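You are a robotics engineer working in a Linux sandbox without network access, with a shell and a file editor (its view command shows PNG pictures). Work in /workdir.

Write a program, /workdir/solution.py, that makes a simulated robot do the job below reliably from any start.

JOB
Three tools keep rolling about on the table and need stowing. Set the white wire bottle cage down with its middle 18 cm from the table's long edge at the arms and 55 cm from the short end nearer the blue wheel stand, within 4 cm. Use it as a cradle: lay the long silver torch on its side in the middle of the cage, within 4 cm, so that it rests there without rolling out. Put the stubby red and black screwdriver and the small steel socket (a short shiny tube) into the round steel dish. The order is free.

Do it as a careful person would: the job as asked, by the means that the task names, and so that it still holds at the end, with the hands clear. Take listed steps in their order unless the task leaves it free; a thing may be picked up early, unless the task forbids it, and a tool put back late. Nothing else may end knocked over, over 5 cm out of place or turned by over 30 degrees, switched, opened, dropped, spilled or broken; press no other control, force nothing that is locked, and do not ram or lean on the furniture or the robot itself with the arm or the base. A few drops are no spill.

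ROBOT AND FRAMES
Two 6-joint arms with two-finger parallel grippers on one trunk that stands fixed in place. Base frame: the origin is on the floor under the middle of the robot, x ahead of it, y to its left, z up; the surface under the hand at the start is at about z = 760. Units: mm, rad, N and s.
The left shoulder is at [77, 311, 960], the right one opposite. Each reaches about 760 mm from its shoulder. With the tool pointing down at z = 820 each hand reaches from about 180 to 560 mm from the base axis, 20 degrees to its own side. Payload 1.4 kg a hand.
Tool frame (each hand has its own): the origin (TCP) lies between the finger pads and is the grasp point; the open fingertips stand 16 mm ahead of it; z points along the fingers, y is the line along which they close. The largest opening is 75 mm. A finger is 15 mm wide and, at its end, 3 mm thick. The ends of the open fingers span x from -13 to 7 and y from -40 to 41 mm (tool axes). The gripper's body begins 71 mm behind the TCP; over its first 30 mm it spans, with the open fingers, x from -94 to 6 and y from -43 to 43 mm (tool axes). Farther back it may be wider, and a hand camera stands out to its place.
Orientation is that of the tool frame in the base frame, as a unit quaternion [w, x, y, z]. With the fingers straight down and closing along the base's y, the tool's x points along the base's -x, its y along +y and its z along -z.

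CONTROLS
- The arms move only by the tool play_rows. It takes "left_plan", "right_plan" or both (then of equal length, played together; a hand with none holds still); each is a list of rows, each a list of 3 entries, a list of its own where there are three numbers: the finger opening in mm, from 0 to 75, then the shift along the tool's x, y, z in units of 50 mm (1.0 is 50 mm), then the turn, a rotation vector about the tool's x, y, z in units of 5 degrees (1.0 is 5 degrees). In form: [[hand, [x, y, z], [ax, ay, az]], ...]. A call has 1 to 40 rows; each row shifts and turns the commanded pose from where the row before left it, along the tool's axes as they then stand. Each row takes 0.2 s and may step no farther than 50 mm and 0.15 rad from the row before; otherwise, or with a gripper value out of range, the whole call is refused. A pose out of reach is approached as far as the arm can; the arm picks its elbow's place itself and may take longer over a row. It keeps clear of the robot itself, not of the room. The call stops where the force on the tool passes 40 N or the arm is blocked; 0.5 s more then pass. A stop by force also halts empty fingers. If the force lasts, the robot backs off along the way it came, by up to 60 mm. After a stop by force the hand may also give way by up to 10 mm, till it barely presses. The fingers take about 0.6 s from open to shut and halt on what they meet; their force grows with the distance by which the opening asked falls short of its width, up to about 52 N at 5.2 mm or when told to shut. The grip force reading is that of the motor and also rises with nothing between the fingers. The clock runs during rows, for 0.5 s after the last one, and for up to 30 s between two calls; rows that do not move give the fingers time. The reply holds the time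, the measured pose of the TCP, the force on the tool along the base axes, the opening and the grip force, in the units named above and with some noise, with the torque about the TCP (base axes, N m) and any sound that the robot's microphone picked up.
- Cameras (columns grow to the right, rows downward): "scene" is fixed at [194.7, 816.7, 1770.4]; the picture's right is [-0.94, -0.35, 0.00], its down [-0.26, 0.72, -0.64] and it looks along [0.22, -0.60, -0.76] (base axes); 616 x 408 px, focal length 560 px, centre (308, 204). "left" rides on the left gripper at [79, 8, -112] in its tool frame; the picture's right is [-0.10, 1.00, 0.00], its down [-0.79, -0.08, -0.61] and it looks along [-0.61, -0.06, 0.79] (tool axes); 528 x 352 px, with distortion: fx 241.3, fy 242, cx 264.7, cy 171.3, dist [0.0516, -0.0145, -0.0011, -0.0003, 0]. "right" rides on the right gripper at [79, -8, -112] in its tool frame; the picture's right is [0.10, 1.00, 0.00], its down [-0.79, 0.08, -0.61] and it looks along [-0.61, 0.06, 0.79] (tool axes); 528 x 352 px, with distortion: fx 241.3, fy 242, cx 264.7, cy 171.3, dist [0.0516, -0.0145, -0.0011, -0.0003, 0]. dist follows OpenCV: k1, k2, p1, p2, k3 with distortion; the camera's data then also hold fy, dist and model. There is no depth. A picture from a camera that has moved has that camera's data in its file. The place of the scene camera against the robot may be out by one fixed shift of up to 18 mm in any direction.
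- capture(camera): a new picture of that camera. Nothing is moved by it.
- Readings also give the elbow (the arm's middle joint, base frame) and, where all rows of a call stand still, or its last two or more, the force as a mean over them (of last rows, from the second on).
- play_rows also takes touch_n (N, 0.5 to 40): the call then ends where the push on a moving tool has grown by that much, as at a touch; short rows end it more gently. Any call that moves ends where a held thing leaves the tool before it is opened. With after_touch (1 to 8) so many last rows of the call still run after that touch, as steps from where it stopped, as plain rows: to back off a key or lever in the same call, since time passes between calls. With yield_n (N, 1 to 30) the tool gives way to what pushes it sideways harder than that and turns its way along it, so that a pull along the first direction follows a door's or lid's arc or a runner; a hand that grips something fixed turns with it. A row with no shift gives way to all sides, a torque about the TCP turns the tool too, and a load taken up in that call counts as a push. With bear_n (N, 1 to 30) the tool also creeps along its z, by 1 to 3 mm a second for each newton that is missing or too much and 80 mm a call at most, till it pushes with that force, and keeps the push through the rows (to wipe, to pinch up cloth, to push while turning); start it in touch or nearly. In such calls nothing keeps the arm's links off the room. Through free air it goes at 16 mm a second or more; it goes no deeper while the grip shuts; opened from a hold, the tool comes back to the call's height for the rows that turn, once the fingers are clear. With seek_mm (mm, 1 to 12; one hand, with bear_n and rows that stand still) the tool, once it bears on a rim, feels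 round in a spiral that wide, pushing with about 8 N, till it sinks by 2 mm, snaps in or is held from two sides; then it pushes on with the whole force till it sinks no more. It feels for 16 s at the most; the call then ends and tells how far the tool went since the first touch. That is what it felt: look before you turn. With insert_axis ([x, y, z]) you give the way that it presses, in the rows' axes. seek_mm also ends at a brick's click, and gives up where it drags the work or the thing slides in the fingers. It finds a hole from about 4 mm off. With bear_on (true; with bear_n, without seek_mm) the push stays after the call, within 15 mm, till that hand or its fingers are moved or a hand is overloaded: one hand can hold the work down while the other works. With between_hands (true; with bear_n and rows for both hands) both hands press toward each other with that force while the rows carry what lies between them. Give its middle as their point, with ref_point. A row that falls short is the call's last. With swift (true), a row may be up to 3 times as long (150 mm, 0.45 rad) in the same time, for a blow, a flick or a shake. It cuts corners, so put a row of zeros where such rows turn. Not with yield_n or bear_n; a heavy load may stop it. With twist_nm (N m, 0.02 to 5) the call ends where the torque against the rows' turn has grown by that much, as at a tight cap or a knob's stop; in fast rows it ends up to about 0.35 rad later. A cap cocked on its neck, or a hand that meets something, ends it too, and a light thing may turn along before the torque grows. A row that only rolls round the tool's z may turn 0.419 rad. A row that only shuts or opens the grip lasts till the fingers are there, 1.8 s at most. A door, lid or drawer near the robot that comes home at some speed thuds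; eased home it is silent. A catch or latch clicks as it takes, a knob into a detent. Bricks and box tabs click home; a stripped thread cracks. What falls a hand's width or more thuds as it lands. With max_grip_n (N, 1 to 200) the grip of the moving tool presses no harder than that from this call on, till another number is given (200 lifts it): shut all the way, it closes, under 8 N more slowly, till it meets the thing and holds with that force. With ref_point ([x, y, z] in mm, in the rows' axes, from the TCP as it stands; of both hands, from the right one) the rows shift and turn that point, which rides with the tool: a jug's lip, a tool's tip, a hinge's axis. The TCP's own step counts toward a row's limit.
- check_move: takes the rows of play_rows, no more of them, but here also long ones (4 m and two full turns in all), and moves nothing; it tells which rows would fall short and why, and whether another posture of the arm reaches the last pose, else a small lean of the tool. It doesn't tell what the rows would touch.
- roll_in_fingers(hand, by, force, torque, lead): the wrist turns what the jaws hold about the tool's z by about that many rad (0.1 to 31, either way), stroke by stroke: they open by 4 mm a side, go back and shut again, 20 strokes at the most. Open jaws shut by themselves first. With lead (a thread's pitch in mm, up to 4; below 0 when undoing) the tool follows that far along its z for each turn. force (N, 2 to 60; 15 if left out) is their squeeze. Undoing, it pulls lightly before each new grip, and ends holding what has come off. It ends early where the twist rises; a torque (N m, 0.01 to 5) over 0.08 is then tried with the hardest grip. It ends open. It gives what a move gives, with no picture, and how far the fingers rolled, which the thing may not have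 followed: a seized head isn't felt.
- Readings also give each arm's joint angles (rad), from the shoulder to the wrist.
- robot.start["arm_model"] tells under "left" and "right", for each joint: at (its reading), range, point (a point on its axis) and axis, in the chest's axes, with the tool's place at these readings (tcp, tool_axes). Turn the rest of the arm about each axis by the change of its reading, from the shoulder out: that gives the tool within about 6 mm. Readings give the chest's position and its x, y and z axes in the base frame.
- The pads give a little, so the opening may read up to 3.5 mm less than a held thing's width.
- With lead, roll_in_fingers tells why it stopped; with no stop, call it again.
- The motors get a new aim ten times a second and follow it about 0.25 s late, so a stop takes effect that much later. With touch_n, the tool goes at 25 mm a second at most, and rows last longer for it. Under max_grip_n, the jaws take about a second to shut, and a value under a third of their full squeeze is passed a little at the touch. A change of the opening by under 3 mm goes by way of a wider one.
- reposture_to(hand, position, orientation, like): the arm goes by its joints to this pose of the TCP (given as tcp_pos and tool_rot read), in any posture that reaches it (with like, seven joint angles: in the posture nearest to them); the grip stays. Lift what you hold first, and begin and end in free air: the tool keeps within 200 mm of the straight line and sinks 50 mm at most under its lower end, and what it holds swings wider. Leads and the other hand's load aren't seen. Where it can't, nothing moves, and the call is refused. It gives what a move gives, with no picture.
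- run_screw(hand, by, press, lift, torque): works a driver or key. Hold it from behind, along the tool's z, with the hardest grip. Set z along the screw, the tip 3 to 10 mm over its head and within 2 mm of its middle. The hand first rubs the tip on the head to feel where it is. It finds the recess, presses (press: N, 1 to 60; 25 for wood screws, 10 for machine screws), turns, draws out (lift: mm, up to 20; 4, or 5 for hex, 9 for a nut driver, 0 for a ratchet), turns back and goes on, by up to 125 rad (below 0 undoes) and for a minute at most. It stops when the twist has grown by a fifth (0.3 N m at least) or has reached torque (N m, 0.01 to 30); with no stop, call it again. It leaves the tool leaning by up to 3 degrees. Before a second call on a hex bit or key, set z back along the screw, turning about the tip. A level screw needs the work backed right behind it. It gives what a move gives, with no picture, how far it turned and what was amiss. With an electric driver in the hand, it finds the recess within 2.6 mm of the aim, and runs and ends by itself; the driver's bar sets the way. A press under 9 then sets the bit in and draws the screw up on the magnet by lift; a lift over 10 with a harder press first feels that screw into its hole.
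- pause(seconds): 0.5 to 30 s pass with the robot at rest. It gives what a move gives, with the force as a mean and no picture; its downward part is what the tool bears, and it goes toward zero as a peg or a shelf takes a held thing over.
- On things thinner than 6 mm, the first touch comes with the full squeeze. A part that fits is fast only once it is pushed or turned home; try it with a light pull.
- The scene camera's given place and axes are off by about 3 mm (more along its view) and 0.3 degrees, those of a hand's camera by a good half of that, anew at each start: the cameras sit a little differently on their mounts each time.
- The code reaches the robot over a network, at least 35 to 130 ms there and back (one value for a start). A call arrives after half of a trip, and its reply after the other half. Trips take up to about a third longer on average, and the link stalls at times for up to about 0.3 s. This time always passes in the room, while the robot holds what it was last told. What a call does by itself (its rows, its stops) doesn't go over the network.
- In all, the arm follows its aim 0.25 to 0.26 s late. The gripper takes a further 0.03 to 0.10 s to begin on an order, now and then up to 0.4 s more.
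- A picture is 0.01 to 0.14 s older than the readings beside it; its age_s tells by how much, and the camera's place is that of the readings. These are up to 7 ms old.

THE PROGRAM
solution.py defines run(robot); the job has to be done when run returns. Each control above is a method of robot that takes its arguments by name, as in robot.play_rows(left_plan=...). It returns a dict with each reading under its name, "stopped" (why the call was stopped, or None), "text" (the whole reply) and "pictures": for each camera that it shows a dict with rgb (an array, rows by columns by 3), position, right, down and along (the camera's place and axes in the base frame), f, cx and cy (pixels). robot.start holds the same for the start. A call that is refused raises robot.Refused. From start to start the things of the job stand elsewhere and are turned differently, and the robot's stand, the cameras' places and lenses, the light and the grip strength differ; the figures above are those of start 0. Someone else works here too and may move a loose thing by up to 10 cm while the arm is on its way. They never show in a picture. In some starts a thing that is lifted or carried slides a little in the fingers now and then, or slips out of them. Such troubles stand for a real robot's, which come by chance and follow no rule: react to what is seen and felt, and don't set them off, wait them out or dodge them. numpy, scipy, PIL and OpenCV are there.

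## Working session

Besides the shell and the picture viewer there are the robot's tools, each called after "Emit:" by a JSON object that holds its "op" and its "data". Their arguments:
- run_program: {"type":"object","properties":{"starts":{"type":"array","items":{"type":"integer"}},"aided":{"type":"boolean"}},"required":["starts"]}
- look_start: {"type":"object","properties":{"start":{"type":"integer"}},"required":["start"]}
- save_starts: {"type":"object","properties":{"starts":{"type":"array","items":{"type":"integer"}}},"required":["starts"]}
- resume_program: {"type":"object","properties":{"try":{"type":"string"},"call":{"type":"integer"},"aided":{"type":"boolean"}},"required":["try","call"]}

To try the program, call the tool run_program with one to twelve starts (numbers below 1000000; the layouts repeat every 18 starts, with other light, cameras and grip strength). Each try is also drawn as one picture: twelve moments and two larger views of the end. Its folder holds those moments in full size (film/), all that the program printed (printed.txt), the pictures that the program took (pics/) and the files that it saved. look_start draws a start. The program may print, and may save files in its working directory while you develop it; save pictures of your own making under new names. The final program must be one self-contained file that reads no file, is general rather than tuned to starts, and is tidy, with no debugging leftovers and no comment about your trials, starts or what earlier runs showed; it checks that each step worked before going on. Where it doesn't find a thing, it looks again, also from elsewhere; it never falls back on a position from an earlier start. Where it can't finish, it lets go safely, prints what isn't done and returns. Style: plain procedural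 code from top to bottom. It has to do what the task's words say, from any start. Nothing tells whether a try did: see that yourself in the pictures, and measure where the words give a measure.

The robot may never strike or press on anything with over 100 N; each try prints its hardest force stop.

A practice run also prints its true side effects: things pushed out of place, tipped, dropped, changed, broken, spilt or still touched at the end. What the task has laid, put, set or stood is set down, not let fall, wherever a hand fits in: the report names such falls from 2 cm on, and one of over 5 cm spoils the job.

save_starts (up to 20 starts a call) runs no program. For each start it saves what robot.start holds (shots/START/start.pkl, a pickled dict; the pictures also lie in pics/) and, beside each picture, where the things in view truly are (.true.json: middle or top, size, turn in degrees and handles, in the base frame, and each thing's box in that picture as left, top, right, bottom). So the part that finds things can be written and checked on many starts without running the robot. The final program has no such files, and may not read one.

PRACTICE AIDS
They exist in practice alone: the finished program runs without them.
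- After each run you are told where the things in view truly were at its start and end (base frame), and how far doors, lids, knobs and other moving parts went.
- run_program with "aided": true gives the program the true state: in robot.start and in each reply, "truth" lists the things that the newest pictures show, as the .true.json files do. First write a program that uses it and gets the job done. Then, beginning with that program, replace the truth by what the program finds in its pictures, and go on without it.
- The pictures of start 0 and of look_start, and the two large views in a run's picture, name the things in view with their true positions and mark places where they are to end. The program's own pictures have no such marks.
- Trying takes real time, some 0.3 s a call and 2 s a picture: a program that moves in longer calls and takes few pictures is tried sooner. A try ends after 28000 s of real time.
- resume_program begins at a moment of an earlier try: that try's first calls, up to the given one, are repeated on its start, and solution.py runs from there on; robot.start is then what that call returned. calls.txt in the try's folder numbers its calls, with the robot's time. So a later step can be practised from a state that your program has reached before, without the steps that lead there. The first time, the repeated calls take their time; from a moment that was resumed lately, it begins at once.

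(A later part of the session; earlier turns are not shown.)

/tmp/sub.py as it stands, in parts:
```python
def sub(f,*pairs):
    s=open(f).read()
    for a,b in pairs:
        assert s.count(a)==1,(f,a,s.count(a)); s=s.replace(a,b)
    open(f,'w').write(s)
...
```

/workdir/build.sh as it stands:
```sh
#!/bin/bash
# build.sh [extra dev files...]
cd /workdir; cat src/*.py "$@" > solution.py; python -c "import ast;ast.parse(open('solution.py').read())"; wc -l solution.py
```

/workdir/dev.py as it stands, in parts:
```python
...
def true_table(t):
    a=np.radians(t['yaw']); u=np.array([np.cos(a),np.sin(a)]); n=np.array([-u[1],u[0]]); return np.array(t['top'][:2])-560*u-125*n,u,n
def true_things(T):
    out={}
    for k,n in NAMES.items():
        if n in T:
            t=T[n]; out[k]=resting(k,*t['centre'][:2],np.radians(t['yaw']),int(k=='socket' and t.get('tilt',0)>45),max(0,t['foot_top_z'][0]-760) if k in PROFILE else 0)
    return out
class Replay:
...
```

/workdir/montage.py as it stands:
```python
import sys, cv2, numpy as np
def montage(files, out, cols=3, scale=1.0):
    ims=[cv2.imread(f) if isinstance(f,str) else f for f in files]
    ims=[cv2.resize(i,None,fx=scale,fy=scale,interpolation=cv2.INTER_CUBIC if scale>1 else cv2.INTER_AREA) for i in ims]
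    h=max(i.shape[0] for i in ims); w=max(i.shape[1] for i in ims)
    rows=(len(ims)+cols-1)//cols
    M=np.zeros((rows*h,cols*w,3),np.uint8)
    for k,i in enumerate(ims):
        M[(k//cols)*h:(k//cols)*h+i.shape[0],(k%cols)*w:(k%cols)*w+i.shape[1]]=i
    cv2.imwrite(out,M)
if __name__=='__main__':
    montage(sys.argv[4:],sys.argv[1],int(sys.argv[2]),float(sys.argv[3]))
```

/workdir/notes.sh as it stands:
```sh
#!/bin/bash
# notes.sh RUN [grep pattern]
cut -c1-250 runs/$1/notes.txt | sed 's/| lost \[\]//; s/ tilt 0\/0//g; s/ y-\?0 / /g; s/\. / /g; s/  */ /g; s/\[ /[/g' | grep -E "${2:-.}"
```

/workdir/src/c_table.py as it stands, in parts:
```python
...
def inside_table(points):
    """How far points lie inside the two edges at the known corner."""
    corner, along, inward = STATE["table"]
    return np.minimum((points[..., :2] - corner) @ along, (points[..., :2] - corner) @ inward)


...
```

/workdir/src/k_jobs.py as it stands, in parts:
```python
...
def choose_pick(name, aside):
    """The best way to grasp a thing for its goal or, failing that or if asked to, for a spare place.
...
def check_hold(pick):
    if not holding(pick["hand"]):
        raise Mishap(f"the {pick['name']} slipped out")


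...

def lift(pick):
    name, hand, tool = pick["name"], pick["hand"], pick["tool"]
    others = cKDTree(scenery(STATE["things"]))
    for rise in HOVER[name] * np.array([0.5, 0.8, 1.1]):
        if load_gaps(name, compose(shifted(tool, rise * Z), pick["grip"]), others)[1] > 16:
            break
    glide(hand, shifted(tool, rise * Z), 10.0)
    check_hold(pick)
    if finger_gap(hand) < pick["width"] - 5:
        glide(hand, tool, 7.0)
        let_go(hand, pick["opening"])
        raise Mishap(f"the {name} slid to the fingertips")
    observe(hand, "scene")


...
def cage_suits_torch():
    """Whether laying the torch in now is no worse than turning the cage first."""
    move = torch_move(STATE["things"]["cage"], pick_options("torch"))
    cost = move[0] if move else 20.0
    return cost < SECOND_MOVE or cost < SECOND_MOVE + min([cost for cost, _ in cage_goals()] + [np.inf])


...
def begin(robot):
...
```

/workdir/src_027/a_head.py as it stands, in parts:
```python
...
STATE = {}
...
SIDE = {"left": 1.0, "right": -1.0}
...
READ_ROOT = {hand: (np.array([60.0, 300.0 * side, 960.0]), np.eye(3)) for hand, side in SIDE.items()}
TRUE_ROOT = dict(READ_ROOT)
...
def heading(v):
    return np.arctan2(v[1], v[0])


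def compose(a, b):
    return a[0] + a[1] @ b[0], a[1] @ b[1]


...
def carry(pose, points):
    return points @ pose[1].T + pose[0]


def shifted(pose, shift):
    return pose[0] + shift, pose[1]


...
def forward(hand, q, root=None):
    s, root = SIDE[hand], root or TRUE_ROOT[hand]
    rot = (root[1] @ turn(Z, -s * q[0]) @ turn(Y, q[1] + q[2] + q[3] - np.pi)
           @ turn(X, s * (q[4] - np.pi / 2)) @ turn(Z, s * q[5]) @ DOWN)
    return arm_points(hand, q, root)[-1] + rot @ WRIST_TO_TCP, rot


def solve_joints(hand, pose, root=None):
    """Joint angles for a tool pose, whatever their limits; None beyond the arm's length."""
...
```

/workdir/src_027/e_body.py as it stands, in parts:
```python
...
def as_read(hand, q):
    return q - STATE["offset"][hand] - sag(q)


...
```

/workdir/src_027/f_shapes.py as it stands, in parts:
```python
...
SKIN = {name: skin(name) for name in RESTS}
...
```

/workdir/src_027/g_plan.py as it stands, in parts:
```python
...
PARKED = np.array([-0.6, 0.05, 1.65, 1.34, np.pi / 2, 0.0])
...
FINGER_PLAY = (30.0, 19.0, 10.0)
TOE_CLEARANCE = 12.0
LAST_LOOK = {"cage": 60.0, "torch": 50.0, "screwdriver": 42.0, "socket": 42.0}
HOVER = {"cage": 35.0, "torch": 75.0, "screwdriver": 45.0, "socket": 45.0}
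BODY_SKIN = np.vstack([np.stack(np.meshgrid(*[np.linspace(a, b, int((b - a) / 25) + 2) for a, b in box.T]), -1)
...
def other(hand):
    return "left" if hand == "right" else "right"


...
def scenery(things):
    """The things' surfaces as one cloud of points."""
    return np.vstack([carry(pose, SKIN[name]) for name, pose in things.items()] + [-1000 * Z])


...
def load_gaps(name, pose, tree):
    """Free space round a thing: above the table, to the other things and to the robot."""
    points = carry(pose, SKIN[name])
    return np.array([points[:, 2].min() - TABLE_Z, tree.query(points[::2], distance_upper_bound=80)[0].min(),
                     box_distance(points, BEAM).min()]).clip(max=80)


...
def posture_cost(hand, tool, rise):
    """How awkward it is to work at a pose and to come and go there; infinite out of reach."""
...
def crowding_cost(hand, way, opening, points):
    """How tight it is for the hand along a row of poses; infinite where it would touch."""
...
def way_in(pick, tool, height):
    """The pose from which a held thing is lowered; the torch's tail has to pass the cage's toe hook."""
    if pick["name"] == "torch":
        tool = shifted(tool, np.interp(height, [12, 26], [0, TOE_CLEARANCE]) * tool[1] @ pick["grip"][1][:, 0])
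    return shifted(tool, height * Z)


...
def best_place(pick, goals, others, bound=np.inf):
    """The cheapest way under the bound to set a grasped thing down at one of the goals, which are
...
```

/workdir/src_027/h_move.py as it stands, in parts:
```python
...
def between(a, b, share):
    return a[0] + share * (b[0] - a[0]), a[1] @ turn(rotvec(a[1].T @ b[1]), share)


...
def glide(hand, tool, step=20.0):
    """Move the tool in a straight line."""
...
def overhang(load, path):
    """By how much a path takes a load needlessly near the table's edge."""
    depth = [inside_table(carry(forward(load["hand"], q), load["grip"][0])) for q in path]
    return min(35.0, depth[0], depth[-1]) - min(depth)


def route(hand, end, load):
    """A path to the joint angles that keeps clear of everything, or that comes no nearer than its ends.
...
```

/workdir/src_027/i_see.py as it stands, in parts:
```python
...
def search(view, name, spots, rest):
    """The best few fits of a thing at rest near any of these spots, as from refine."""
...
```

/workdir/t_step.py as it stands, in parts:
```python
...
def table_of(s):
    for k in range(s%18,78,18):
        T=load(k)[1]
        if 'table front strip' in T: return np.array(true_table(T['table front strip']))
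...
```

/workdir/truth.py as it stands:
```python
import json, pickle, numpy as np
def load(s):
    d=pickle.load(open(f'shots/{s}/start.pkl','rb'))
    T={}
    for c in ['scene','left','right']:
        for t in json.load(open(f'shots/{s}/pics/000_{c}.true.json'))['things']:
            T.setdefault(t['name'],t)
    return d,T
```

View /workdir/runs/031_start312/film.png

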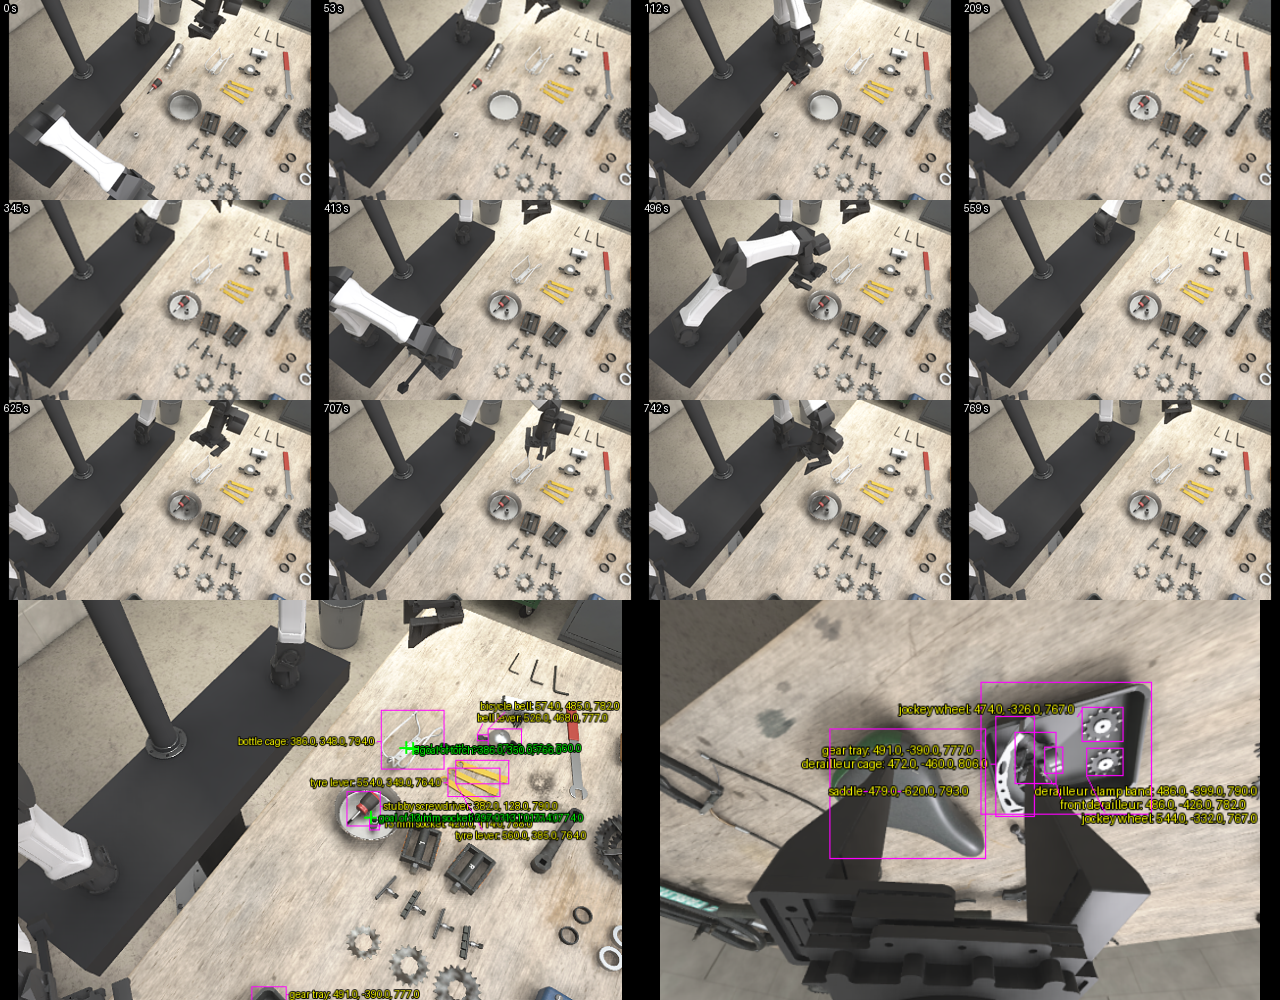

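```bash
cd /workdir && cat calls.py pics.py; export OMP_NUM_THREADS=1; python - <<'E'
import pickle
L=pickle.load(open('runs/031_start312/log.pkl','rb'))
for i in range(184,208):
    e=L[i]
    if e[0]=='play_rows':
        r=e[2]; p=list(e[1].values())[0]
        print(i,'rows',len(p),'open',p[0][0],'t',r['t'],r['left_tcp_pos'],'gap',r['left_finger_gap'],'grip',r['left_gripper_force'],'F',r['left_contact_force'],r['stopped'],[l for l in r['text'].split('\n') if 'sound' in l.lower() or 'heard' in l.lower()])
    else: print(i,e[0],e[1])
E
python pics.py 031_start312 187 192 208
```

```text
from dev import *
L=pickle.load(open(f'runs/{sys.argv[1]}/log.pkl','rb'))
a,b=(int(sys.argv[2]),int(sys.argv[3])) if len(sys.argv)>2 else (0,999)
for i,e in enumerate(L):
    if not a<=i<=b: continue
    if e[0]=='capture':
        T={t['name']:t for t in e[2].get('truth') or []}
        print(i,'capture',e[1],[(k,T[n]['centre'],T[n]['yaw'],T[n]['tilt']) for k,n in NAMES.items() if n in T])
    elif e[0]=='play_rows':
        h='left' if 'left_plan' in e[1] else 'right'; r=e[2]
        print(i,h[0],len(e[1][h+'_plan']),'op',e[1][h+'_plan'][0][0],e[1].get('touch_n',''),'t',r['t'],r[h+'_tcp_pos'],'F',r[h+'_contact_force'],'gap',r[h+'_finger_gap'],r[h+'_gripper_force'],(r['stopped'] or '')[:60],r.get('sound',''))
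"""pics.py RUN i j k...: logged captures with the beliefs after them drawn in"""
from t_det import *
def states(run):
    L=pickle.load(open(f'runs/{run}/log.pkl','rb')); return L
if __name__=='__main__':
    L=states(sys.argv[1]); want=[int(a) for a in sys.argv[2:]]; begin(Replay(L[0][1])); ims=[]
    caps=[i for i,e in enumerate(L) if e[0]=='capture']
    want=[max(c for c in caps if c<=w) for w in want]
    for n,i in enumerate(caps):
        if i>max(want): break
        e=L[i]; STATE['reading']=e[3]; STATE['load']=e[4]; v=make_view(e[1],e[2]['pictures'][e[1]])
        if e[1] in SIDE: calibrate_with(v)
        if i in want:
            im=np.ascontiguousarray(v['rgb'][:,:,::-1]); nxt=L[caps[min(n+1,len(caps)-1)]]
            for k,p in nxt[5].items(): draw(v,k,p,im,(255,0,255))
            ld=nxt[4] or e[4]
            if e[4]: draw(v,ld['name'],compose(tool_pose(ld['hand']),ld['grip']),im,(0,200,0))
            im=cv2.resize(im,(528,352)); cv2.putText(im,str(i),(5,20),0,0.7,(0,0,255),2); ims.append(im)
    montage(ims,'v/a.png',3 if len(ims)>4 else 2,1.0)
184 note see left 0s | torc 0.44 | cage 0.59 MOVED 14 [387. 348. 760.] | lost []
185 note PICK torch left at [67. -3.  7.] lean (24, 24) cost 3.3 open 54.0  
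186 rows 6 open 75.0 t 251.0 [244.2, 425.5, 872.5] gap 74.9 grip 0.1 F [3.0, 1.9, -0.7] None []
187 capture left
188 note see left 0s | torc 0.48 | lost []
189 rows 3 open 63.0 t 252.7 [224.2, 421.8, 835.1] gap 63.1 grip 0.2 F [1.3, -0.3, 1.0] None []
190 rows 1 open 63.0 t 253.5 [224.0, 420.1, 831.7] gap 63.1 grip 0.1 F [-2.6, -1.9, 1.0] None []
191 rows 1 open 63.0 t 254.3 [227.7, 421.6, 833.1] gap 63.1 grip 0.0 F [-3.7, -1.9, -0.1] None []
192 capture left
193 note see left 0s | torc 0.49 | lost []
194 rows 1 open 63.0 t 255.6 [224.9, 421.3, 824.3] gap 63.1 grip 0.0 F [1.8, 0.2, 1.2] None []
195 rows 6 open 63.0 t 257.4 [207.8, 417.9, 786.5] gap 63.1 grip 0.1 F [0.9, -0.8, 1.8] None []
196 rows 1 open 63.0 t 258.2 [207.3, 418.1, 786.3] gap 63.1 grip 0.0 F [2.7, 0.9, -1.9] None []
197 note close_in short 0.8 [ 0.  -0.2 -0.7] F [2.7, 0.9, -1.9]
198 rows 2 open 49.0 t 259.4 [206.5, 418.1, 786.3] gap 49.0 grip 0.1 F [3.3, 1.4, -1.7] None []
199 rows 2 open 0.0 t 261.1 [206.7, 418.1, 786.2] gap 42.3 grip 51.5 F [1.9, 0.9, 0.3] None []
200 rows 4 open 0.0 t 263.4 [208.2, 419.8, 824.0] gap 0.0 grip 37.4 F [-0.1, 0.0, -0.9] stopped in row 4 (left hand): the held thing left the tool; the commanded pose is now the measured one ['heard: thud, thud']
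201 note STOP stopped in row 4 (left hand): the held thing left the tool; the commanded pose is now the measured one
202 note MISHAP the torch slipped out
203 rows 1 open 0.0 t 264.3 [208.2, 419.8, 824.1] gap 0.0 grip 37.1 F [-0.2, 0.2, -0.1] None []
204 rows 2 open 18.0 t 265.5 [208.2, 419.9, 824.0] gap 18.0 grip 0.0 F [0.4, -1.1, 0.5] None []
205 rows 5 open 18.0 t 267.1 [226.5, 419.8, 865.1] gap 18.0 grip 0.1 F [-0.8, 0.0, -1.1] None []
206 rows 3 open 18.0 t 268.3 [246.4, 422.2, 905.9] gap 18.0 grip 0.0 F [-2.3, -0.8, -2.3] None []
207 rows 2 open 75.0 t 269.5 [247.3, 422.0, 907.1] gap 74.5 grip 0.1 F [0.4, 0.0, -0.7] None []
```

View /workdir/v/a.png

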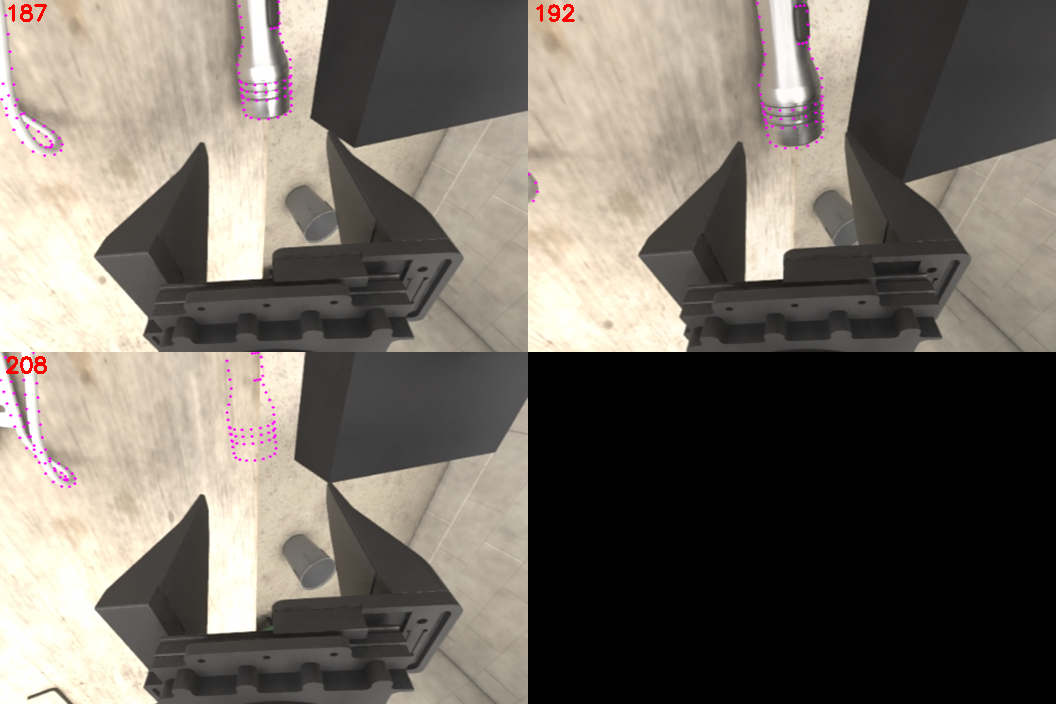

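```bash
cd /workdir && export OMP_NUM_THREADS=1; cat > t_depth.py <<'E'
from t_step import *
for s in range(18):
    T={}
    for k in range(s,78,18): T.update(load(k)[1])
    tb=table_of(s); STATE['table']=tb; th=true_things(T); out=[]
    for n in ('torch','screwdriver','socket','cage'):
        p=th[n]; pts=carry(p,SKIN[n]); a=np.degrees(heading(p[1][:,0])-heading(tb[1]))
        out.append('%s mid %3.0f min %3.0f ang %4.0f'%(n[:4],inside_table(p[0]),inside_table(pts).min(),(a+180)%360-180))
    print(s,'x-edge %.0f'%(tb[0]@tb[2]),round(np.degrees(heading(tb[2]))),' | '.join(out))
E
python t_depth.py; for f in runs/*/notes.txt; do if grep -q "slipped out\|left the tool" $f; then echo == $f; grep -E "PICK|slipped|left the tool|MOVED" $f | grep -B2 -A2 "slipped out" | sed 's/| dish[^|]*//; s/tilt [0-9/]*//g' | cut -c1-150; fi; done | tail -90
```

```text
0 x-edge 240 -45 torc mid  30 min  -6 ang  -10 | scre mid  39 min  -5 ang   65 | sock mid 162 min 153 ang  166 | cage mid 118 min  38 ang -123
1 x-edge 240 -45 torc mid  60 min  38 ang    0 | scre mid  40 min   8 ang  152 | sock mid  39 min  31 ang  112 | cage mid 151 min 102 ang   11
2 x-edge 240 0 torc mid  46 min  16 ang  169 | scre mid  25 min  10 ang  -15 | sock mid  31 min  22 ang -148 | cage mid 226 min 159 ang  -28
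3 x-edge 240 -45 torc mid  37 min  -8 ang -163 | scre mid  34 min -12 ang   93 | sock mid 190 min 181 ang  -43 | cage mid 186 min 142 ang  175
4 x-edge 240 -45 torc mid  46 min  23 ang  174 | scre mid 122 min  76 ang   85 | sock mid 228 min 219 ang  -78 | cage mid  75 min   2 ang   76
5 x-edge 190 -45 torc mid  48 min  12 ang -170 | scre mid  37 min  -4 ang -122 | sock mid  18 min   9 ang   31 | cage mid 123 min  75 ang    9
6 x-edge 190 0 torc mid  23 min  -6 ang -175 | scre mid  36 min  22 ang   -7 | sock mid 109 min 100 ang -140 | cage mid 225 min 180 ang  174
7 x-edge 190 -45 torc mid  37 min  -2 ang -168 | scre mid  49 min  24 ang   15 | sock mid 129 min 120 ang   50 | cage mid 122 min  42 ang -122
8 x-edge 190 -45 torc mid  47 min  24 ang -179 | scre mid  39 min  26 ang -173 | sock mid  80 min  71 ang  177 | cage mid 164 min 111 ang -168
9 x-edge 241 -45 torc mid  40 min  -2 ang -165 | scre mid  37 min   4 ang  150 | sock mid 160 min 151 ang -129 | cage mid 134 min  79 ang  -14
10 x-edge 290 -45 torc mid  31 min  11 ang    2 | scre mid  39 min  -2 ang   53 | sock mid 170 min 161 ang  -14 | cage mid 103 min  29 ang -141
11 x-edge 190 -45 torc mid  59 min  37 ang    0 | scre mid  44 min  -2 ang   87 | sock mid  77 min  68 ang  -21 | cage mid  91 min  20 ang   54
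12 x-edge 240 0 torc mid  41 min   5 ang  -10 | scre mid  47 min  31 ang -178 | sock mid 139 min 130 ang  -98 | cage mid 177 min 136 ang    2
13 x-edge 240 -45 torc mid  32 min   4 ang   10 | scre mid  55 min  34 ang    7 | sock mid  39 min  30 ang  155 | cage mid 162 min 120 ang   -3
14 x-edge 240 -45 torc mid  61 min  39 ang    0 | scre mid  69 min  51 ang  177 | sock mid 164 min 155 ang -118 | cage mid  57 min -13 ang  -31
15 x-edge 240 0 torc mid  43 min  21 ang    5 | scre mid  47 min  34 ang -170 | sock mid 202 min 193 ang -121 | cage mid 200 min 130 ang -149
16 x-edge 240 -45 torc mid  24 min  -5 ang   -5 | scre mid  36 min -10 ang   94 | sock mid 198 min 189 ang   44 | cage mid 216 min 142 ang   91
17 x-edge 190 0 torc mid  60 min  38 ang    0 | scre mid  58 min  32 ang  -31 | sock mid 134 min 125 ang  112 | cage mid  62 min  -9 ang   49
== runs/021_start111/notes.txt
== runs/022_start109/notes.txt
== runs/023_start116/notes.txt
== runs/025_start202/notes.txt
242 t=291 PICK torch left at [66.  2.  8.] lean (12, -12) cost 0.6 open 74.0  
263 t=324 STOP stopped in row 4 (left hand): the held thing left the tool; the commanded pose is now the measured one
264 t=327 MISHAP the torch slipped out
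272 t=333 PICK torch left at [66.  2.  8.] lean (12, -12) cost 0.6 open 74.0  
== runs/025_start203/notes.txt
== runs/031_start312/notes.txt
185 t=235 PICK torch left at [67. -3.  7.] lean (24, 24) cost 3.3 open 54.0  
201 t=261 STOP stopped in row 4 (left hand): the held thing left the tool; the commanded pose is now the measured one
202 t=263 MISHAP the torch slipped out
```

```bash
cd /workdir && export OMP_NUM_THREADS=1; cat > t_slips.py <<'E'
from t_step import *
import re
tot={}
for r in sorted(os.listdir('runs')):
    if r<'014' or not os.path.exists(f'runs/{r}/log.pkl') or r[:3]=='022': continue
    txt=open(f'runs/{r}/notes.txt').read() if os.path.exists(f'runs/{r}/notes.txt') else ''
    if not re.search('slipped|left the tool|slid to',txt): continue
    L=pickle.load(open(f'runs/{r}/log.pkl','rb')); s=int(r.split('start')[1]); STATE['table']=tb=table_of(s)
    for i,e in enumerate(L):
        if e[0]=='note' and re.search('MISHAP.*(slipped|slid to)',e[1]):
            name=e[1].split()[2]; k=max(j for j in range(i) if L[j][0]=='note' and 'PICK' in L[j][1]); hand=L[k][1].split()[2]
            calls=[c for c in L[k:i] if c[0]=='play_rows' and list(c[1].values())[0][0][0]==0]
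            before=[c[5][name] for c in L[k:i] if c[0]=='capture' and name in c[5]][-1]
            after=[c[5][name] for c in L[i:] if c[0]=='capture' and c[6].get(name)]
            loc=lambda p:((p[:2]-tb[0])@tb[1:].T).round()
            print(r,L[k][1][:70]); print('    tcp',[(np.round(c[2][hand+'_tcp_pos']).tolist(),c[2][hand+'_finger_gap']) for c in calls],re.findall('heard.*',calls[-1][2]['text']))
            print('    before',loc(before[0]),round(np.degrees(heading(before[1][:,0]))),'after',after and (loc(after[0][0]),round(np.degrees(heading(after[0][1][:,0])))))
E
python t_slips.py; ls runs | wc -l
```

```text
023_start116 PICK screwdriver right at [-26.   0.   5.] lean (10, 0) cost 0.2 open 
    tcp [([221.0, -106.0, 784.0], 35.1), ([220.0, -104.0, 805.0], 27.9), ([222.0, -103.0, 810.0], 0.0), ([223.0, -102.0, 809.0], 0.0)] []
    before [838.  40.] 51 after (array([847.,  37.]), 50)
025_start202 PICK torch left at [66.  2.  8.] lean (12, -12) cost 0.6 open 74.0  
    tcp [([524.0, 108.0, 794.0], 42.3), ([522.0, 110.0, 824.0], 0.0)] []
    before [570.  46.] 38 after (array([573.,  45.]), 36)
031_start312 PICK torch left at [67. -3.  7.] lean (24, 24) cost 3.3 open 54.0  
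    tcp [([207.0, 418.0, 786.0], 42.3), ([208.0, 420.0, 824.0], 0.0)] ['heard: thud, thud']
    before [560.  24.] 96 after []
97
```

```bash
cd /workdir && export OMP_NUM_THREADS=1; for r in 021_start111 025_start203 025_start202 023_start116; do echo == $r; grep -E "PICK|MISHAP|STOP|grip" runs/$r/notes.txt | cut -c1-150; done; grep -l "MISHAP" runs/02[0-7]*/notes.txt | while read f; do echo $f $(grep MISHAP $f | cut -d' ' -f4- | sort | uniq -c | tr '\n' ';' | cut -c1-200); done
```

```text
== 021_start111
22 t=63 PICK screwdriver right at [-26.  -0.   5.] lean (0, 0) cost 0.0 open 64.0  
42 t=89   grip screwdriver tcp moved [-0. -0. -0.] rot [ 2. -0.  1.]  e[ 0  0 -3] y0 tilt 5/0 gap 35.2
48 t=96   grip screwdriver tcp moved [-1. -0. -1.] rot [ 0. -1. -0.]  e[ 1  0 -3] y0 tilt 4/12 gap 33.0
73 t=118 PICK socket right at [ 7. -1.  0.] lean (10, 0) cost 0.1 open 48.0  
91 t=142   grip socket tcp moved [ 2.  1. -1.] rot [-0. -0.  0.]  e[ 2  2 -2] y0 tilt 0/1 gap 15.8
97 t=148   grip socket tcp moved [ 1. -0.  0.] rot [-0. -0.  0.]  e[ 2  2 -1] y0 tilt 1/1 gap 15.8
103 t=153   grip socket tcp moved [ 1. -1.  1.] rot [ 0. -0.  0.]  e[ 4  2 -3] y0 tilt 1/1 gap 15.8
122 t=168 PICK cage left at [-72.   0.  33.] lean (40, -4) cost 2.1 open 24.0  
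145 t=201   grip cage tcp moved [-1.  1.  0.] rot [-0. -0. -1.]  e[ 3 -1  0] y-0 tilt 1/1 gap 4.7
151 t=206   grip cage tcp moved [0. 1. 0.] rot [-0. -0.  0.]  e[2 0 0] y0 tilt 1/1 gap 4.7
168 t=219 PICK cage right at [-72.   0.  33.] lean (30, -4) cost 0.7 open 35.0  
193 t=264   grip cage tcp moved [-1.  1.  1.] rot [-0. -1. -1.]  e[3 1 0] y0 tilt 1/2 gap 4.9
199 t=267   grip cage tcp moved [-0. -0.  1.] rot [-0.  0. -1.]  e[3 0 0] y0 tilt 1/1 gap 4.9
221 t=285 PICK torch left at [75.  0.  2.] lean (0, 0) cost 0.3 open 74.0  
243 t=314   grip torch tcp moved [ 2. -1. -1.] rot [ 0.  1. -0.]  e[-1  0 -1] y-0 tilt 3/1 gap 43.1
247 t=314 STOP stopped in row 9 (left hand): the held thing left the tool; the commanded pose is now the measured one
248 t=319 MISHAP stopped on the way: stopped in row 9 (left hand): the held thing left the tool; the commanded pose is now the measured one
262 t=337 PICK torch left at [75.  0.  2.] lean (12, -12) cost 0.6 open 74.0  
278 t=357   grip torch tcp moved [ 2. -1. -1.] rot [-0.  1.  0.]  e[-2  0  4] y-2 tilt 3/146 gap 41.9
284 t=361   grip torch tcp moved [ 2. -1.  0.] rot [-0.  1.  1.]  e[-4 -1  5] y-3 tilt 2/138 gap 41.9
== 025_start203
34 t=73 PICK screwdriver right at [-26.   0.   5.] lean (0, 0) cost 0.0 open 64.0  
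52 t=96   grip screwdriver tcp moved [-0.  0. -1.] rot [-0.  1.  0.]  gap 34.8
56 t=96 STOP stopped in row 7 (right hand): the held thing left the tool; the commanded pose is now the measured one
57 t=100 MISHAP stopped on the way: stopped in row 7 (right hand): the held thing left the tool; the commanded pose is now the measured one
65 t=106 PICK socket right at [ 7. -0. -1.] lean (10, 0) cost 1.1 open 48.0  
84 t=126   grip socket tcp moved [-0.  1.  1.] rot [-1.  0. -0.]  gap 17.9
90 t=130   grip socket tcp moved [-0. -0.  1.] rot [-0. -0. -0.]  gap 17.9
107 t=143 PICK cage left at [ 60. -37.  58.] lean (30, 5) cost 1.3 open 35.0  
126 t=172   grip cage tcp moved [ 0.  1. -1.] rot [ 5. -1.  1.]  gap 4.0
133 t=182   grip cage tcp moved [ 0. -2. -2.] rot [2. 4. 1.]  gap 4.1
155 t=200 PICK torch left at [75.  0.  2.] lean (0, 0) cost 0.3 open 74.0  
174 t=225   grip torch tcp moved [ 0. -1.  0.] rot [ 0. -0. -1.]  gap 43.1
180 t=230   grip torch tcp moved [-1.  0.  1.] rot [ 0. -4.  0.]  gap 43.1
210 t=261 PICK screwdriver right at [-27.   0.   5.] lean (10, 0) cost 0.0 open 64.0  
228 t=280   grip screwdriver tcp moved [-3.  1. -2.] rot [-0. -0.  0.]  gap 34.7
234 t=284   grip screwdriver tcp moved [ 1. -0.  1.] rot [0. 1. 0.]  gap 34.7
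== 025_start202
22 t=58 PICK screwdriver right at [-26.  -0.   5.] lean (0, 0) cost 0.0 open 64.0  
39 t=80   grip screwdriver tcp moved [-1.  0. -0.] rot [1. 0. 1.]  gap 34.7
45 t=86   grip screwdriver tcp moved [-0. -0. -0.] rot [ 0. -2. -0.]  gap 34.7
65 t=103 PICK socket right at [ 7. -1.  1.] lean (10, 0) cost 0.1 open 48.0  
84 t=125   grip socket tcp moved [2. 1. 0.] rot [-1. -0.  0.]  gap 18.2
90 t=129   grip socket tcp moved [0. 0. 0.] rot [-2.  0.  1.]  gap 18.0
108 t=143 PICK cage left at [-72.   0.  33.] lean (30, 4) cost 0.7 open 35.0  
135 t=175   grip cage tcp moved [1. 0. 0.] rot [-0. -0.  1.]  gap 4.7
139 t=175 STOP stopped in row 8 (left hand): the held thing left the tool; the commanded pose is now the measured one
140 t=180 MISHAP stopped on the way: stopped in row 8 (left hand): the held thing left the tool; the commanded pose is now the measured one
148 t=186 PICK cage right at [ 60. -37.  58.] lean (37, -23) cost 2.8 open 35.0  
171 t=218   grip cage tcp moved [ 1. -1.  1.] rot [-4.  5.  2.]  gap 4.6
177 t=226   grip cage tcp moved [1. 0. 1.] rot [ 4.  1. -1.]  gap 4.5
197 t=242 PICK cage right at [60. 37. 58.] lean (21, -5) cost 0.9 open 35.0  
216 t=271   grip cage tcp moved [-2.  0. -0.] rot [-5.  0. -4.]  gap 4.0
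222 t=274   grip cage tcp moved [ 1. -1.  1.] rot [-2.  1.  1.]  gap 4.0
242 t=291 PICK torch left at [66.  2.  8.] lean (12, -12) cost 0.6 open 74.0  
263 t=324 STOP stopped in row 4 (left hand): the held thing left the tool; the commanded pose is now the measured one
264 t=327 MISHAP the torch slipped out
272 t=333 PICK torch left at [66.  2.  8.] lean (12, -12) cost 0.6 open 74.0  
290 t=356   grip torch tcp moved [-1.  1.  1.] rot [-0. -0. -1.]  gap 42.4
297 t=374   grip torch tcp moved [ 1. -1. -2.] rot [0. 2. 1.]  gap 42.3
== 023_start116
22 t=61 PICK screwdriver right at [-26.   0.   5.] lean (10, 0) cost 0.2 open 64.0  
39 t=84 STOP stopped in row 3 (right hand): the held thing left the tool; the commanded pose is now the measured one
47 t=92 MISHAP the screwdriver slid to the fingertips
48 t=92 PICK socket right at [ 7. -1. -1.] lean (10, 0) cost 0.1 open 48.0  
70 t=114   grip socket tcp moved [0. 2. 3.] rot [-0.  0. -0.]  e[ 0  0 -1] y0 tilt 1/1 gap 17.8
76 t=119   grip socket tcp moved [-1.  1.  2.] rot [-0. -0.  0.]  e[2 0 0] y0 tilt 0/0 gap 16.1
94 t=133 PICK cage left at [-53.  39.  45.] lean (33, -15) cost 1.7 open 35.0  
118 t=165   grip cage tcp moved [1. 2. 0.] rot [-0. -0. -0.]  e[ 2 -1  0] y0 tilt 1/2 gap 3.9
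124 t=172   grip cage tcp moved [ 1. -1. -0.] rot [-0. -0.  0.]  e[ 0  0 -1] y-0 tilt 1/1 gap 3.9
145 t=189 PICK torch left at [75. -0.  2.] lean (10, 0) cost 0.3 open 74.0  
163 t=208   grip torch tcp moved [-4. -1. -1.] rot [-0. -0. -0.]  e[ 0  0 -4] y0 tilt 3/2 gap 42.9
169 t=214   grip torch tcp moved [ 1.  1. -1.] rot [ 0. -2. -1.]  e[ 2 -2 -3] y2 tilt 6/14 gap 42.5
191 t=235 PICK screwdriver right at [-1.  0.  6.] lean (0, 0) cost 0.9 open 56.0  
211 t=261   grip screwdriver tcp moved [-2.  0. -0.] rot [2. 2. 0.]  e[ 1 -1 -4] y-1 tilt 7/1 gap 28.5
217 t=268   grip screwdriver tcp moved [-2. -0.  0.] rot [ 1. -2. -0.]  e[ 0  0 -5] y-1 tilt 4/2 gap 28.5
223 t=272   grip screwdriver tcp moved [-1. -0.  2.] rot [ 0.  1. -0.]  e[ 1  0 -7] y-1 tilt 6/0 gap 28.4
229 t=276   grip screwdriver tcp moved [ 0. -0.  0.] rot [ 0. -1.  0.]  e[ 2 -1 -7] y-0 tilt 4/1 gap 28.4
235 t=279   grip screwdriver tcp moved [ 0. -0. -1.] rot [-0. -1. -0.]  e[ 1  0 -6] y-0 tilt 5/1 gap 28.4
241 t=282   grip screwdriver tcp moved [ 0.  0. -1.] rot [0. 0. 0.]  e[ 1  0 -7] y-0 tilt 5/2 gap 28.4
243 t=282 MISHAP could not line up with the goal of the screwdriver
248 t=286   grip screwdriver tcp moved [ 0. -0.  1.] rot [0. 0. 0.]  e[ 1  1 -6] y-1 tilt 6/2 gap 28.4
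266 t=303 PICK screwdriver right at [-26.  -0.   5.] lean (0, 0) cost 0.0 open 64.0  
284 t=321   grip screwdriver tcp moved [-0. -0. -0.] rot [ 4. -0. -2.]  e[-1  0 -4] y-2 tilt 6/0 gap 35.0
291 t=333   grip screwdriver tcp moved [-2. -0. -1.] rot [ 0.  2. -0.]  e[ 0 -1 -1] y0 tilt 7/16 gap 33.9
runs/020_start108/notes.txt 1 a finger met something on the way to the cage;
runs/020_start109/notes.txt 5 no way to move the cage;
runs/021_start111/notes.txt 1 stopped on the way: stopped in row 9 (left hand): the held thing left the tool; the commanded pose is now the measured one;
runs/022_start109/notes.txt 1 stopped on the way: stopped in row 7 (left hand): the held thing left the tool; the commanded pose is now the measured one;
runs/023_start116/notes.txt 1 could not line up with the goal of the screwdriver; 1 the screwdriver slid to the fingertips;
runs/024_start131/notes.txt 3 no way to set the socket down;
runs/024_start132/notes.txt 1 a finger met something on the way to the screwdriver;
runs/024_start133/notes.txt 3 no way to set the socket down;
runs/025_start202/notes.txt 1 stopped on the way: stopped in row 8 (left hand): the held thing left the tool; the commanded pose is now the measured one; 1 the torch slipped out;
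runs/025_start203/notes.txt 1 stopped on the way: stopped in row 7 (right hand): the held thing left the tool; the commanded pose is now the measured one;
runs/027_start217/notes.txt 4 no place to look from; 9 the cage is nowhere to be seen; 9 the dish is nowhere to be seen; 5 the screwdriver is nowhere to be seen; 5 the socket is nowhere to be seen;
```

```bash
cd /workdir && ./notes.sh 031_start220 | sed -n '/PICK cage/,/PICK torch/p' | grep -v "close_in\|grip" | sed 's/| dish [0-9.]*//; s/| scre [0-9.]*//; s/| sock [0-9.]*//' | cut -c1-130
```

```text
121 t=185 PICK cage left at [-72 0 33.] lean (30, 4) cost 0.7 open 35.0 
125 t=203 see left 1s | cage 0.50 
128 t=205 see left 1s | cage 0.54 
144 t=218 see left+scene 2s   | torc 0.47 | lost ['cage']
145 t=218 PLACE [545 46 792.] lean (30, 3) open 35.0 
150 t=223 see left+scene 2s   | torc 0.51 | lost ['cage']
151 t=223 PLACE [543 45 792.] lean (30, 2) open 35.0 
171 t=242 see left 1s | torc 0.57 | cage 0.59 
172 t=242 PICK cage right at [-72 0 33.] lean (30, 4) cost 0.7 open 35.0 
176 t=268 see right 1s | torc 0.59 | cage 0.60 
183 t=274 see right 1s | torc 0.61 | cage 0.62 
200 t=288 see right+scene 2s   | torc 0.57 | lost ['cage']
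201 t=288 PLACE [506 -18 792.] lean (30, 2) open 35.0 
206 t=295 see right+scene 2s   | torc 0.42 | lost ['cage']
207 t=295 PLACE [506 -16 792.] lean (30, 1) open 35.0 
222 t=310 see right 1s | torc 0.47 | cage 0.60 
223 t=310 PICK cage left at [-72 0 33.] lean (30, -4) cost 0.8 open 35.0 
227 t=337 see left 2s   | cage 0.59  
235 t=345 see left 2s  | cage 0.58  
250 t=358 see left+scene 2s   | torc 0.41 | lost ['cage']
251 t=358 PLACE [519 -60 793.] lean (30, -3) open 35.0 
256 t=364 see left+scene 3s   | torc 0.40  | lost ['cage']
257 t=364 PLACE [520 -57 796.] lean (30, -5) open 35.0 
274 t=382 see left 3s   | cage 0.61  
275 t=382 PICK cage right at [-53 39 45.] lean (25, -15) cost 1.5 open 35.0 
279 t=410 see right 2s | torc 0.48 | cage 0.60 
282 t=413 see right 2s | torc 0.55 | cage 0.59 
297 t=426 see right+scene 2s   | torc 0.49 | lost ['cage']
298 t=426 PLACE [534 -65 806.] lean (24, -14) open 35.0 
303 t=432 see right+scene 2s   | torc 0.43 | lost ['cage']
304 t=432 PLACE [535 -65 805.] lean (25, -14) open 35.0 
320 t=448 see right 2s  | torc 0.44 | cage 0.59 
321 t=448 PICK torch left at [75 0 2.] lean (12, -12) cost 0.6 open 74.0 
```

```bash
cd /workdir && export OMP_NUM_THREADS=1 && cp -r src src_031 && cat > /tmp/e.py <<'E'
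import sys; sys.path.insert(0,'/workdir')
from sub import *
sub('src/k_jobs.py',
('''def lift(pick):
    name, hand, tool = pick["name"], pick["hand"], pick["tool"]
    others = cKDTree(scenery(STATE["things"]))
''','''def draw_in(pick):
    """Draw a held thing in from the table's edge as far as there is room, so that it can't fall past it.
    Gives the tool pose at which it would rest there."""
    name, hand, tool = pick["name"], pick["hand"], pick["tool"]
    others, depth = scenery(STATE["things"]), min(inside_table(tool[0]), inside_table(carry(tool, pick["grip"][0])))
    for pull in np.arange(EDGE_MARGIN - depth, 8.0, -8.0):
        drawn = shifted(tool, np.r_[pull * STATE["table"][2], 0.0])
        way = [between(tool, shifted(drawn, 12 * Z), 0.5), shifted(drawn, 12 * Z), shifted(drawn, 40 * Z)]
        if (posture_cost(hand, drawn, HOVER[name] / 2) + crowding_cost(hand, way, pick["width"], others) < np.inf
                and all(load_gaps(name, compose(pose, pick["grip"]), cKDTree(others))[1] > 16 for pose in way)):
            glide(hand, way[1], 10.0)
            check_hold(pick)
            return drawn
    return tool


def lift(pick):
    name, hand, tool = pick["name"], pick["hand"], draw_in(pick)
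    others = cKDTree(scenery(STATE["things"]))
'''))
sub('src/g_plan.py',("TOE_CLEARANCE = 12.0\n","TOE_CLEARANCE = 12.0\nEDGE_MARGIN = 80.0\n"))
sub('src/h_move.py',("min(35.0, depth[0], depth[-1])","min(EDGE_MARGIN - 20, depth[0], depth[-1])"))
E
python /tmp/e.py; cat t_plan2.py t_moved.py | head -60
```

```text
"""planned sequence for cage and torch on true layouts"""
from dev import *
def lean(t): return round(np.degrees(np.arccos(-t[1][2,2]))),round(np.degrees(np.arcsin(t[1][2,1])))
begin(Replay(load(0)[0])); TRUE_ROOT.update(READ_ROOT)
for s in range(int(sys.argv[1]),int(sys.argv[2])):
    T={}
    for k in range(s,78,18): T={**load(k)[1],**T}
    STATE.update(offset={h:np.zeros(6) for h in SIDE},table=true_table(T['table front strip']),things={})
    th=STATE['things']={k:v for k,v in true_things(T).items() if k not in('socket','screwdriver')}; msg=''; name='cage'
    for n in range(5):
        if n: name='torch' if cage_suits_torch() or n>3 else 'cage'
        p=choose_pick(name,False); del th[name]; c,tool,op=best_place(p,p['goals'],scenery(th)); pose=compose(tool,p['grip'])
        h=p['hand']; STATE['load']=None; tr=cKDTree(scenery(th))
        for rise in HOVER[name]*np.array([.5,.8,1.1]):
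            if load_gaps(name,compose(shifted(p['tool'],rise*Z),p['grip']),tr)[1]>16: break
        STATE['reading']={h+'_joint angles':np.insert(as_read(h,solve_joints(h,shifted(p['tool'],rise*Z))),2,0),other(h)+'_joint angles':np.insert(PARKED,2,0),h+'_finger_gap':p['width']}; STATE['opening'][h]=0
        t0=time.time(); path=route(h,solve_joints(h,way_in(p,tool,HOVER[name])),p); M=np.array([carry(forward(h,q),p['grip'][0]) for q in path])
        msg+=' [rows %d depth %.0f>%.0f h %.0f %.1fs]'%(len(path),inside_table(M[0]),inside_table(M).min(),M[:,2].max()-760,time.time()-t0)
        g=load_gaps(name,pose,cKDTree(scenery({'dish':th['dish']})))[1]; th[name]=pose
        msg+=' %s %s |'%(name,p['hand'][0])
        if name=='torch' and not p['spare']: break
    print(s,msg,'miss %.0f'%cage_miss(),flush=True)
"""t_moved.py name a b n: planner after shifts of a thing as far as it goes (15 mm from others, 15 mm from the edge)"""
from dev import *
name=sys.argv[1]; rng=np.random.default_rng(int(sys.argv[2])); begin(Replay(load(0)[0])); TRUE_ROOT.update(READ_ROOT); tot=bad=0
for s in range(int(sys.argv[2]),int(sys.argv[3])):
    T={}
    for k in range(s,78,18): T={**load(k)[1],**T}
    STATE.update(offset={h:np.zeros(6) for h in SIDE},table=true_table(T['table front strip']),things={})
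    things=true_things(T); c,u,n=STATE['table']; out=[]
    tree=cKDTree(np.vstack([carry(v,SKIN[k])[:,:2] for k,v in things.items() if k!=name]))
    for a in np.radians(np.arange(0,360,360/int(sys.argv[4])))+rng.uniform(0,1):
        last=None
        for r in np.arange(0,rng.uniform(70,100),2):
            pose=shifted(things[name],r*np.array([np.cos(a),np.sin(a),0])); P=carry(pose,SKIN[name])[:,:2]; d=(P-c)@n
            if r>0 and (d.min()<15 or d.max()>300 or tree.query(P)[0].min()<15): break
            last=pose,r
        if last[1]<45: continue
        pose=last[0]; STATE['things']={**things,name:pose}; far=min(np.linalg.norm(pose[0]+(name=='cage')*34*Z-[77,y,960]) for y in (311,-311)); tot+=1
        if name in('socket','screwdriver') and 15+9<last[1]<68 or pose[0][0]<250 or far>(690 if name=='cage' else 540) or last[1]<68:
            try:
                p=choose_pick('screwdriver' if name=='dish' else name,name in('cage','torch')); 
                if p['cost']>1.5 or p['drag']: out.append('%.1f%s'%(p['cost'],'D%d'%(min(c for c,_ in p['goals'])*30)*p['drag']))
            except Mishap: out.append('%s%.0f:NONE'%(pose[0][:2].round().astype(int),far)); bad+=1
    print(s,things[name][0][:2].round(),round(np.degrees(heading(things[name][1][:,0]))),*out,flush=True)
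print(name,bad,'of',tot)
```

```bash
cd /workdir && export OMP_NUM_THREADS=1 && cat > t_draw.py <<'E'
"""whole planned sequence on true layouts with draw_in"""
from dev import *
begin(Replay(load(0)[0])); TRUE_ROOT.update(READ_ROOT); G=draw_in.__globals__; G['glide']=lambda *a:None; G['check_hold']=lambda p:None
def lean(t): return round(np.degrees(np.arccos(-t[1][2,2]))),round(np.degrees(np.arcsin(t[1][2,1])))
for s in range(int(sys.argv[1]),int(sys.argv[2])):
    T={}
    for k in range(s,78,18): T={**load(k)[1],**T}
    STATE.update(offset={h:np.zeros(6) for h in SIDE},table=true_table(T['table front strip']),things={})
    th=STATE['things']=true_things(T); msg=''
    for n in range(8):
        name=['screwdriver','socket','cage'][n] if n<3 else 'torch' if cage_suits_torch() or n>6 else 'cage'
        p=choose_pick(name,False); d0=inside_table(th[name][0]); del th[name]; tl=draw_in(p); pull=np.linalg.norm(tl[0]-p['tool'][0]); p['tool']=tl
        c,tool,op=best_place(p,p['goals'],scenery(th)); pose=compose(tool,p['grip'])
        h=p['hand']; STATE['load']=None; tr=cKDTree(scenery(th))
        for rise in HOVER[name]*np.array([.5,.8,1.1]):
            if load_gaps(name,compose(shifted(tl,rise*Z),p['grip']),tr)[1]>16: break
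        STATE['reading']={h+'_joint angles':np.insert(as_read(h,solve_joints(h,shifted(tl,rise*Z))),2,0),other(h)+'_joint angles':np.insert(PARKED,2,0),h+'_finger_gap':p['width']}; STATE['opening'][h]=0
        t0=time.time(); path=route(h,solve_joints(h,way_in(p,tool,HOVER[name])),p); M=np.array([carry(forward(h,q),p['grip'][0]) for q in path])
        if d0<80 or name=='torch': msg+=' %s %s d%.0f+%.0f min%.0f h%.0f r%d %.0fs|'%(name[:4],h[0],d0,pull,inside_table(M).min(),M[:,2].max()-760,len(path),time.time()-t0)
        else: msg+=' '+name[:2]+'|'
        th[name]=pose
        if name=='torch' and not p['spare']: break
    print(s,msg,flush=True)
E
(timeout 560 python t_draw.py 0 9 & timeout 560 python t_draw.py 9 18; wait) 2>&1 | sort -n
```

```text
0  scre r d39+47 min91 h81 r10 0s| so| ca| torc l d30+63 min82 h160 r69 4s|
1  scre r d40+36 min82 h101 r8 0s| sock r d39+41 min81 h86 r49 0s| ca| torc r d60+12 min77 h113 r10 0s|
2  scre l d25+55 min87 h83 r6 0s| sock l d31+49 min85 h83 r18 0s| ca| torc l d46+10 min59 h105 r17 0s|
3  scre r d34+23 min64 h115 r9 0s| so| ca| ca| torc l d37+41 min82 h107 r9 0s|
4  sc| so| cage l d75+59 min138 h35 r9 0s| ca| ca| torc l d46+34 min64 h172 r59 4s|
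5  scre r d37+43 min87 h113 r8 0s| sock r d18+62 min82 h79 r23 0s| ca| torc l d48+45 min91 h183 r61 4s|
6  scre l d36+44 min86 h92 r9 0s| so| ca| torc l d23+60 min88 h104 r9 0s|
7  scre r d49+37 min92 h95 r9 0s| so| ca| torc l d37+35 min76 h108 r9 0s|
8  scre r d39+41 min85 h79 r9 0s| so| ca| torc l d47+26 min79 h108 r7 0s|
9  scre r d37+32 min74 h110 r8 0s| so| ca| torc l d40+41 min82 h176 r65 4s|
10  scre r d39+30 min76 h97 r8 0s| so| ca| torc r d31+41 min74 h143 r23 0s|
11  scre r d44+29 min78 h93 r9 0s| sock r d77+0 min81 h105 r17 0s| ca| torc r d59+21 min84 h105 r13 0s|
12  scre l d47+33 min88 h110 r9 0s| so| ca| torc l d41+52 min99 h105 r6 0s|
13  scre r d55+12 min75 h107 r7 0s| sock r d39+41 min81 h81 r34 0s| ca| torc l d32+40 min77 h107 r8 0s|
14  scre r d69+12 min85 h82 r11 0s| so| cage l d57+37 min100 h35 r12 0s| torc r d61+0 min63 h120 r18 0s|
15  scre l d47+33 min86 h86 r6 0s| so| ca| torc l d43+37 min87 h105 r6 0s|
16  scre r d36+14 min55 h113 r9 0s| so| ca| torc r d24+63 min93 h106 r9 0s|
17  scre l d58+22 min87 h82 r10 0s| so| cage l d62+18 min86 h35 r12 0s| torc l d60+20 min84 h111 r13 0s|
```

```bash
cd /workdir && ./build.sh devsrc/log.py; cat > judge.py <<'E'
"""judge.py 'strip x y yaw' ... helper: distances from printed truth"""
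import sys,numpy as np
for a in sys.argv[1:]:
    s,sx,sy,yaw,cx,cy,tx,ty,dx,dy,ax,ay,bx,by=map(float,a.split()); u=np.array([np.cos(np.radians(yaw)),np.sin(np.radians(yaw))]); n=np.array([-u[1],u[0]])
    g=np.array([sx,sy])-10*u+55*n; d=np.array([dx,dy]); N=np.linalg.norm
    print(int(s),'cage %.0f torch %.0f screwdriver %.0f socket %.0f'%(N(g-[cx,cy]),N([tx-cx,ty-cy]),N(d-[ax,ay]),N(d-[bx,by])))
E
python judge.py "217 569 53 -135 619 16 589 11 480 -134 486 -147 487 -107" "218 365 340 -90 420 348 403 364 426 118 413 117 450 103" "219 534 18 -135 584 -12 585 12 453 -158 464 -152 446 -186" "220 534 18 -135 579 -21 582 5 443 -150 434 -163 470 -150" "221 499 53 -135 549 20 546 45 409 -139 394 -138 438 -142"
```

```text
2004 solution.py
217 cage 7 torch 30 screwdriver 14 socket 28
218 cage 2 torch 23 screwdriver 13 socket 28
219 cage 4 torch 24 screwdriver 13 socket 29
220 cage 7 torch 26 screwdriver 16 socket 27
221 cage 4 torch 25 screwdriver 15 socket 29
```

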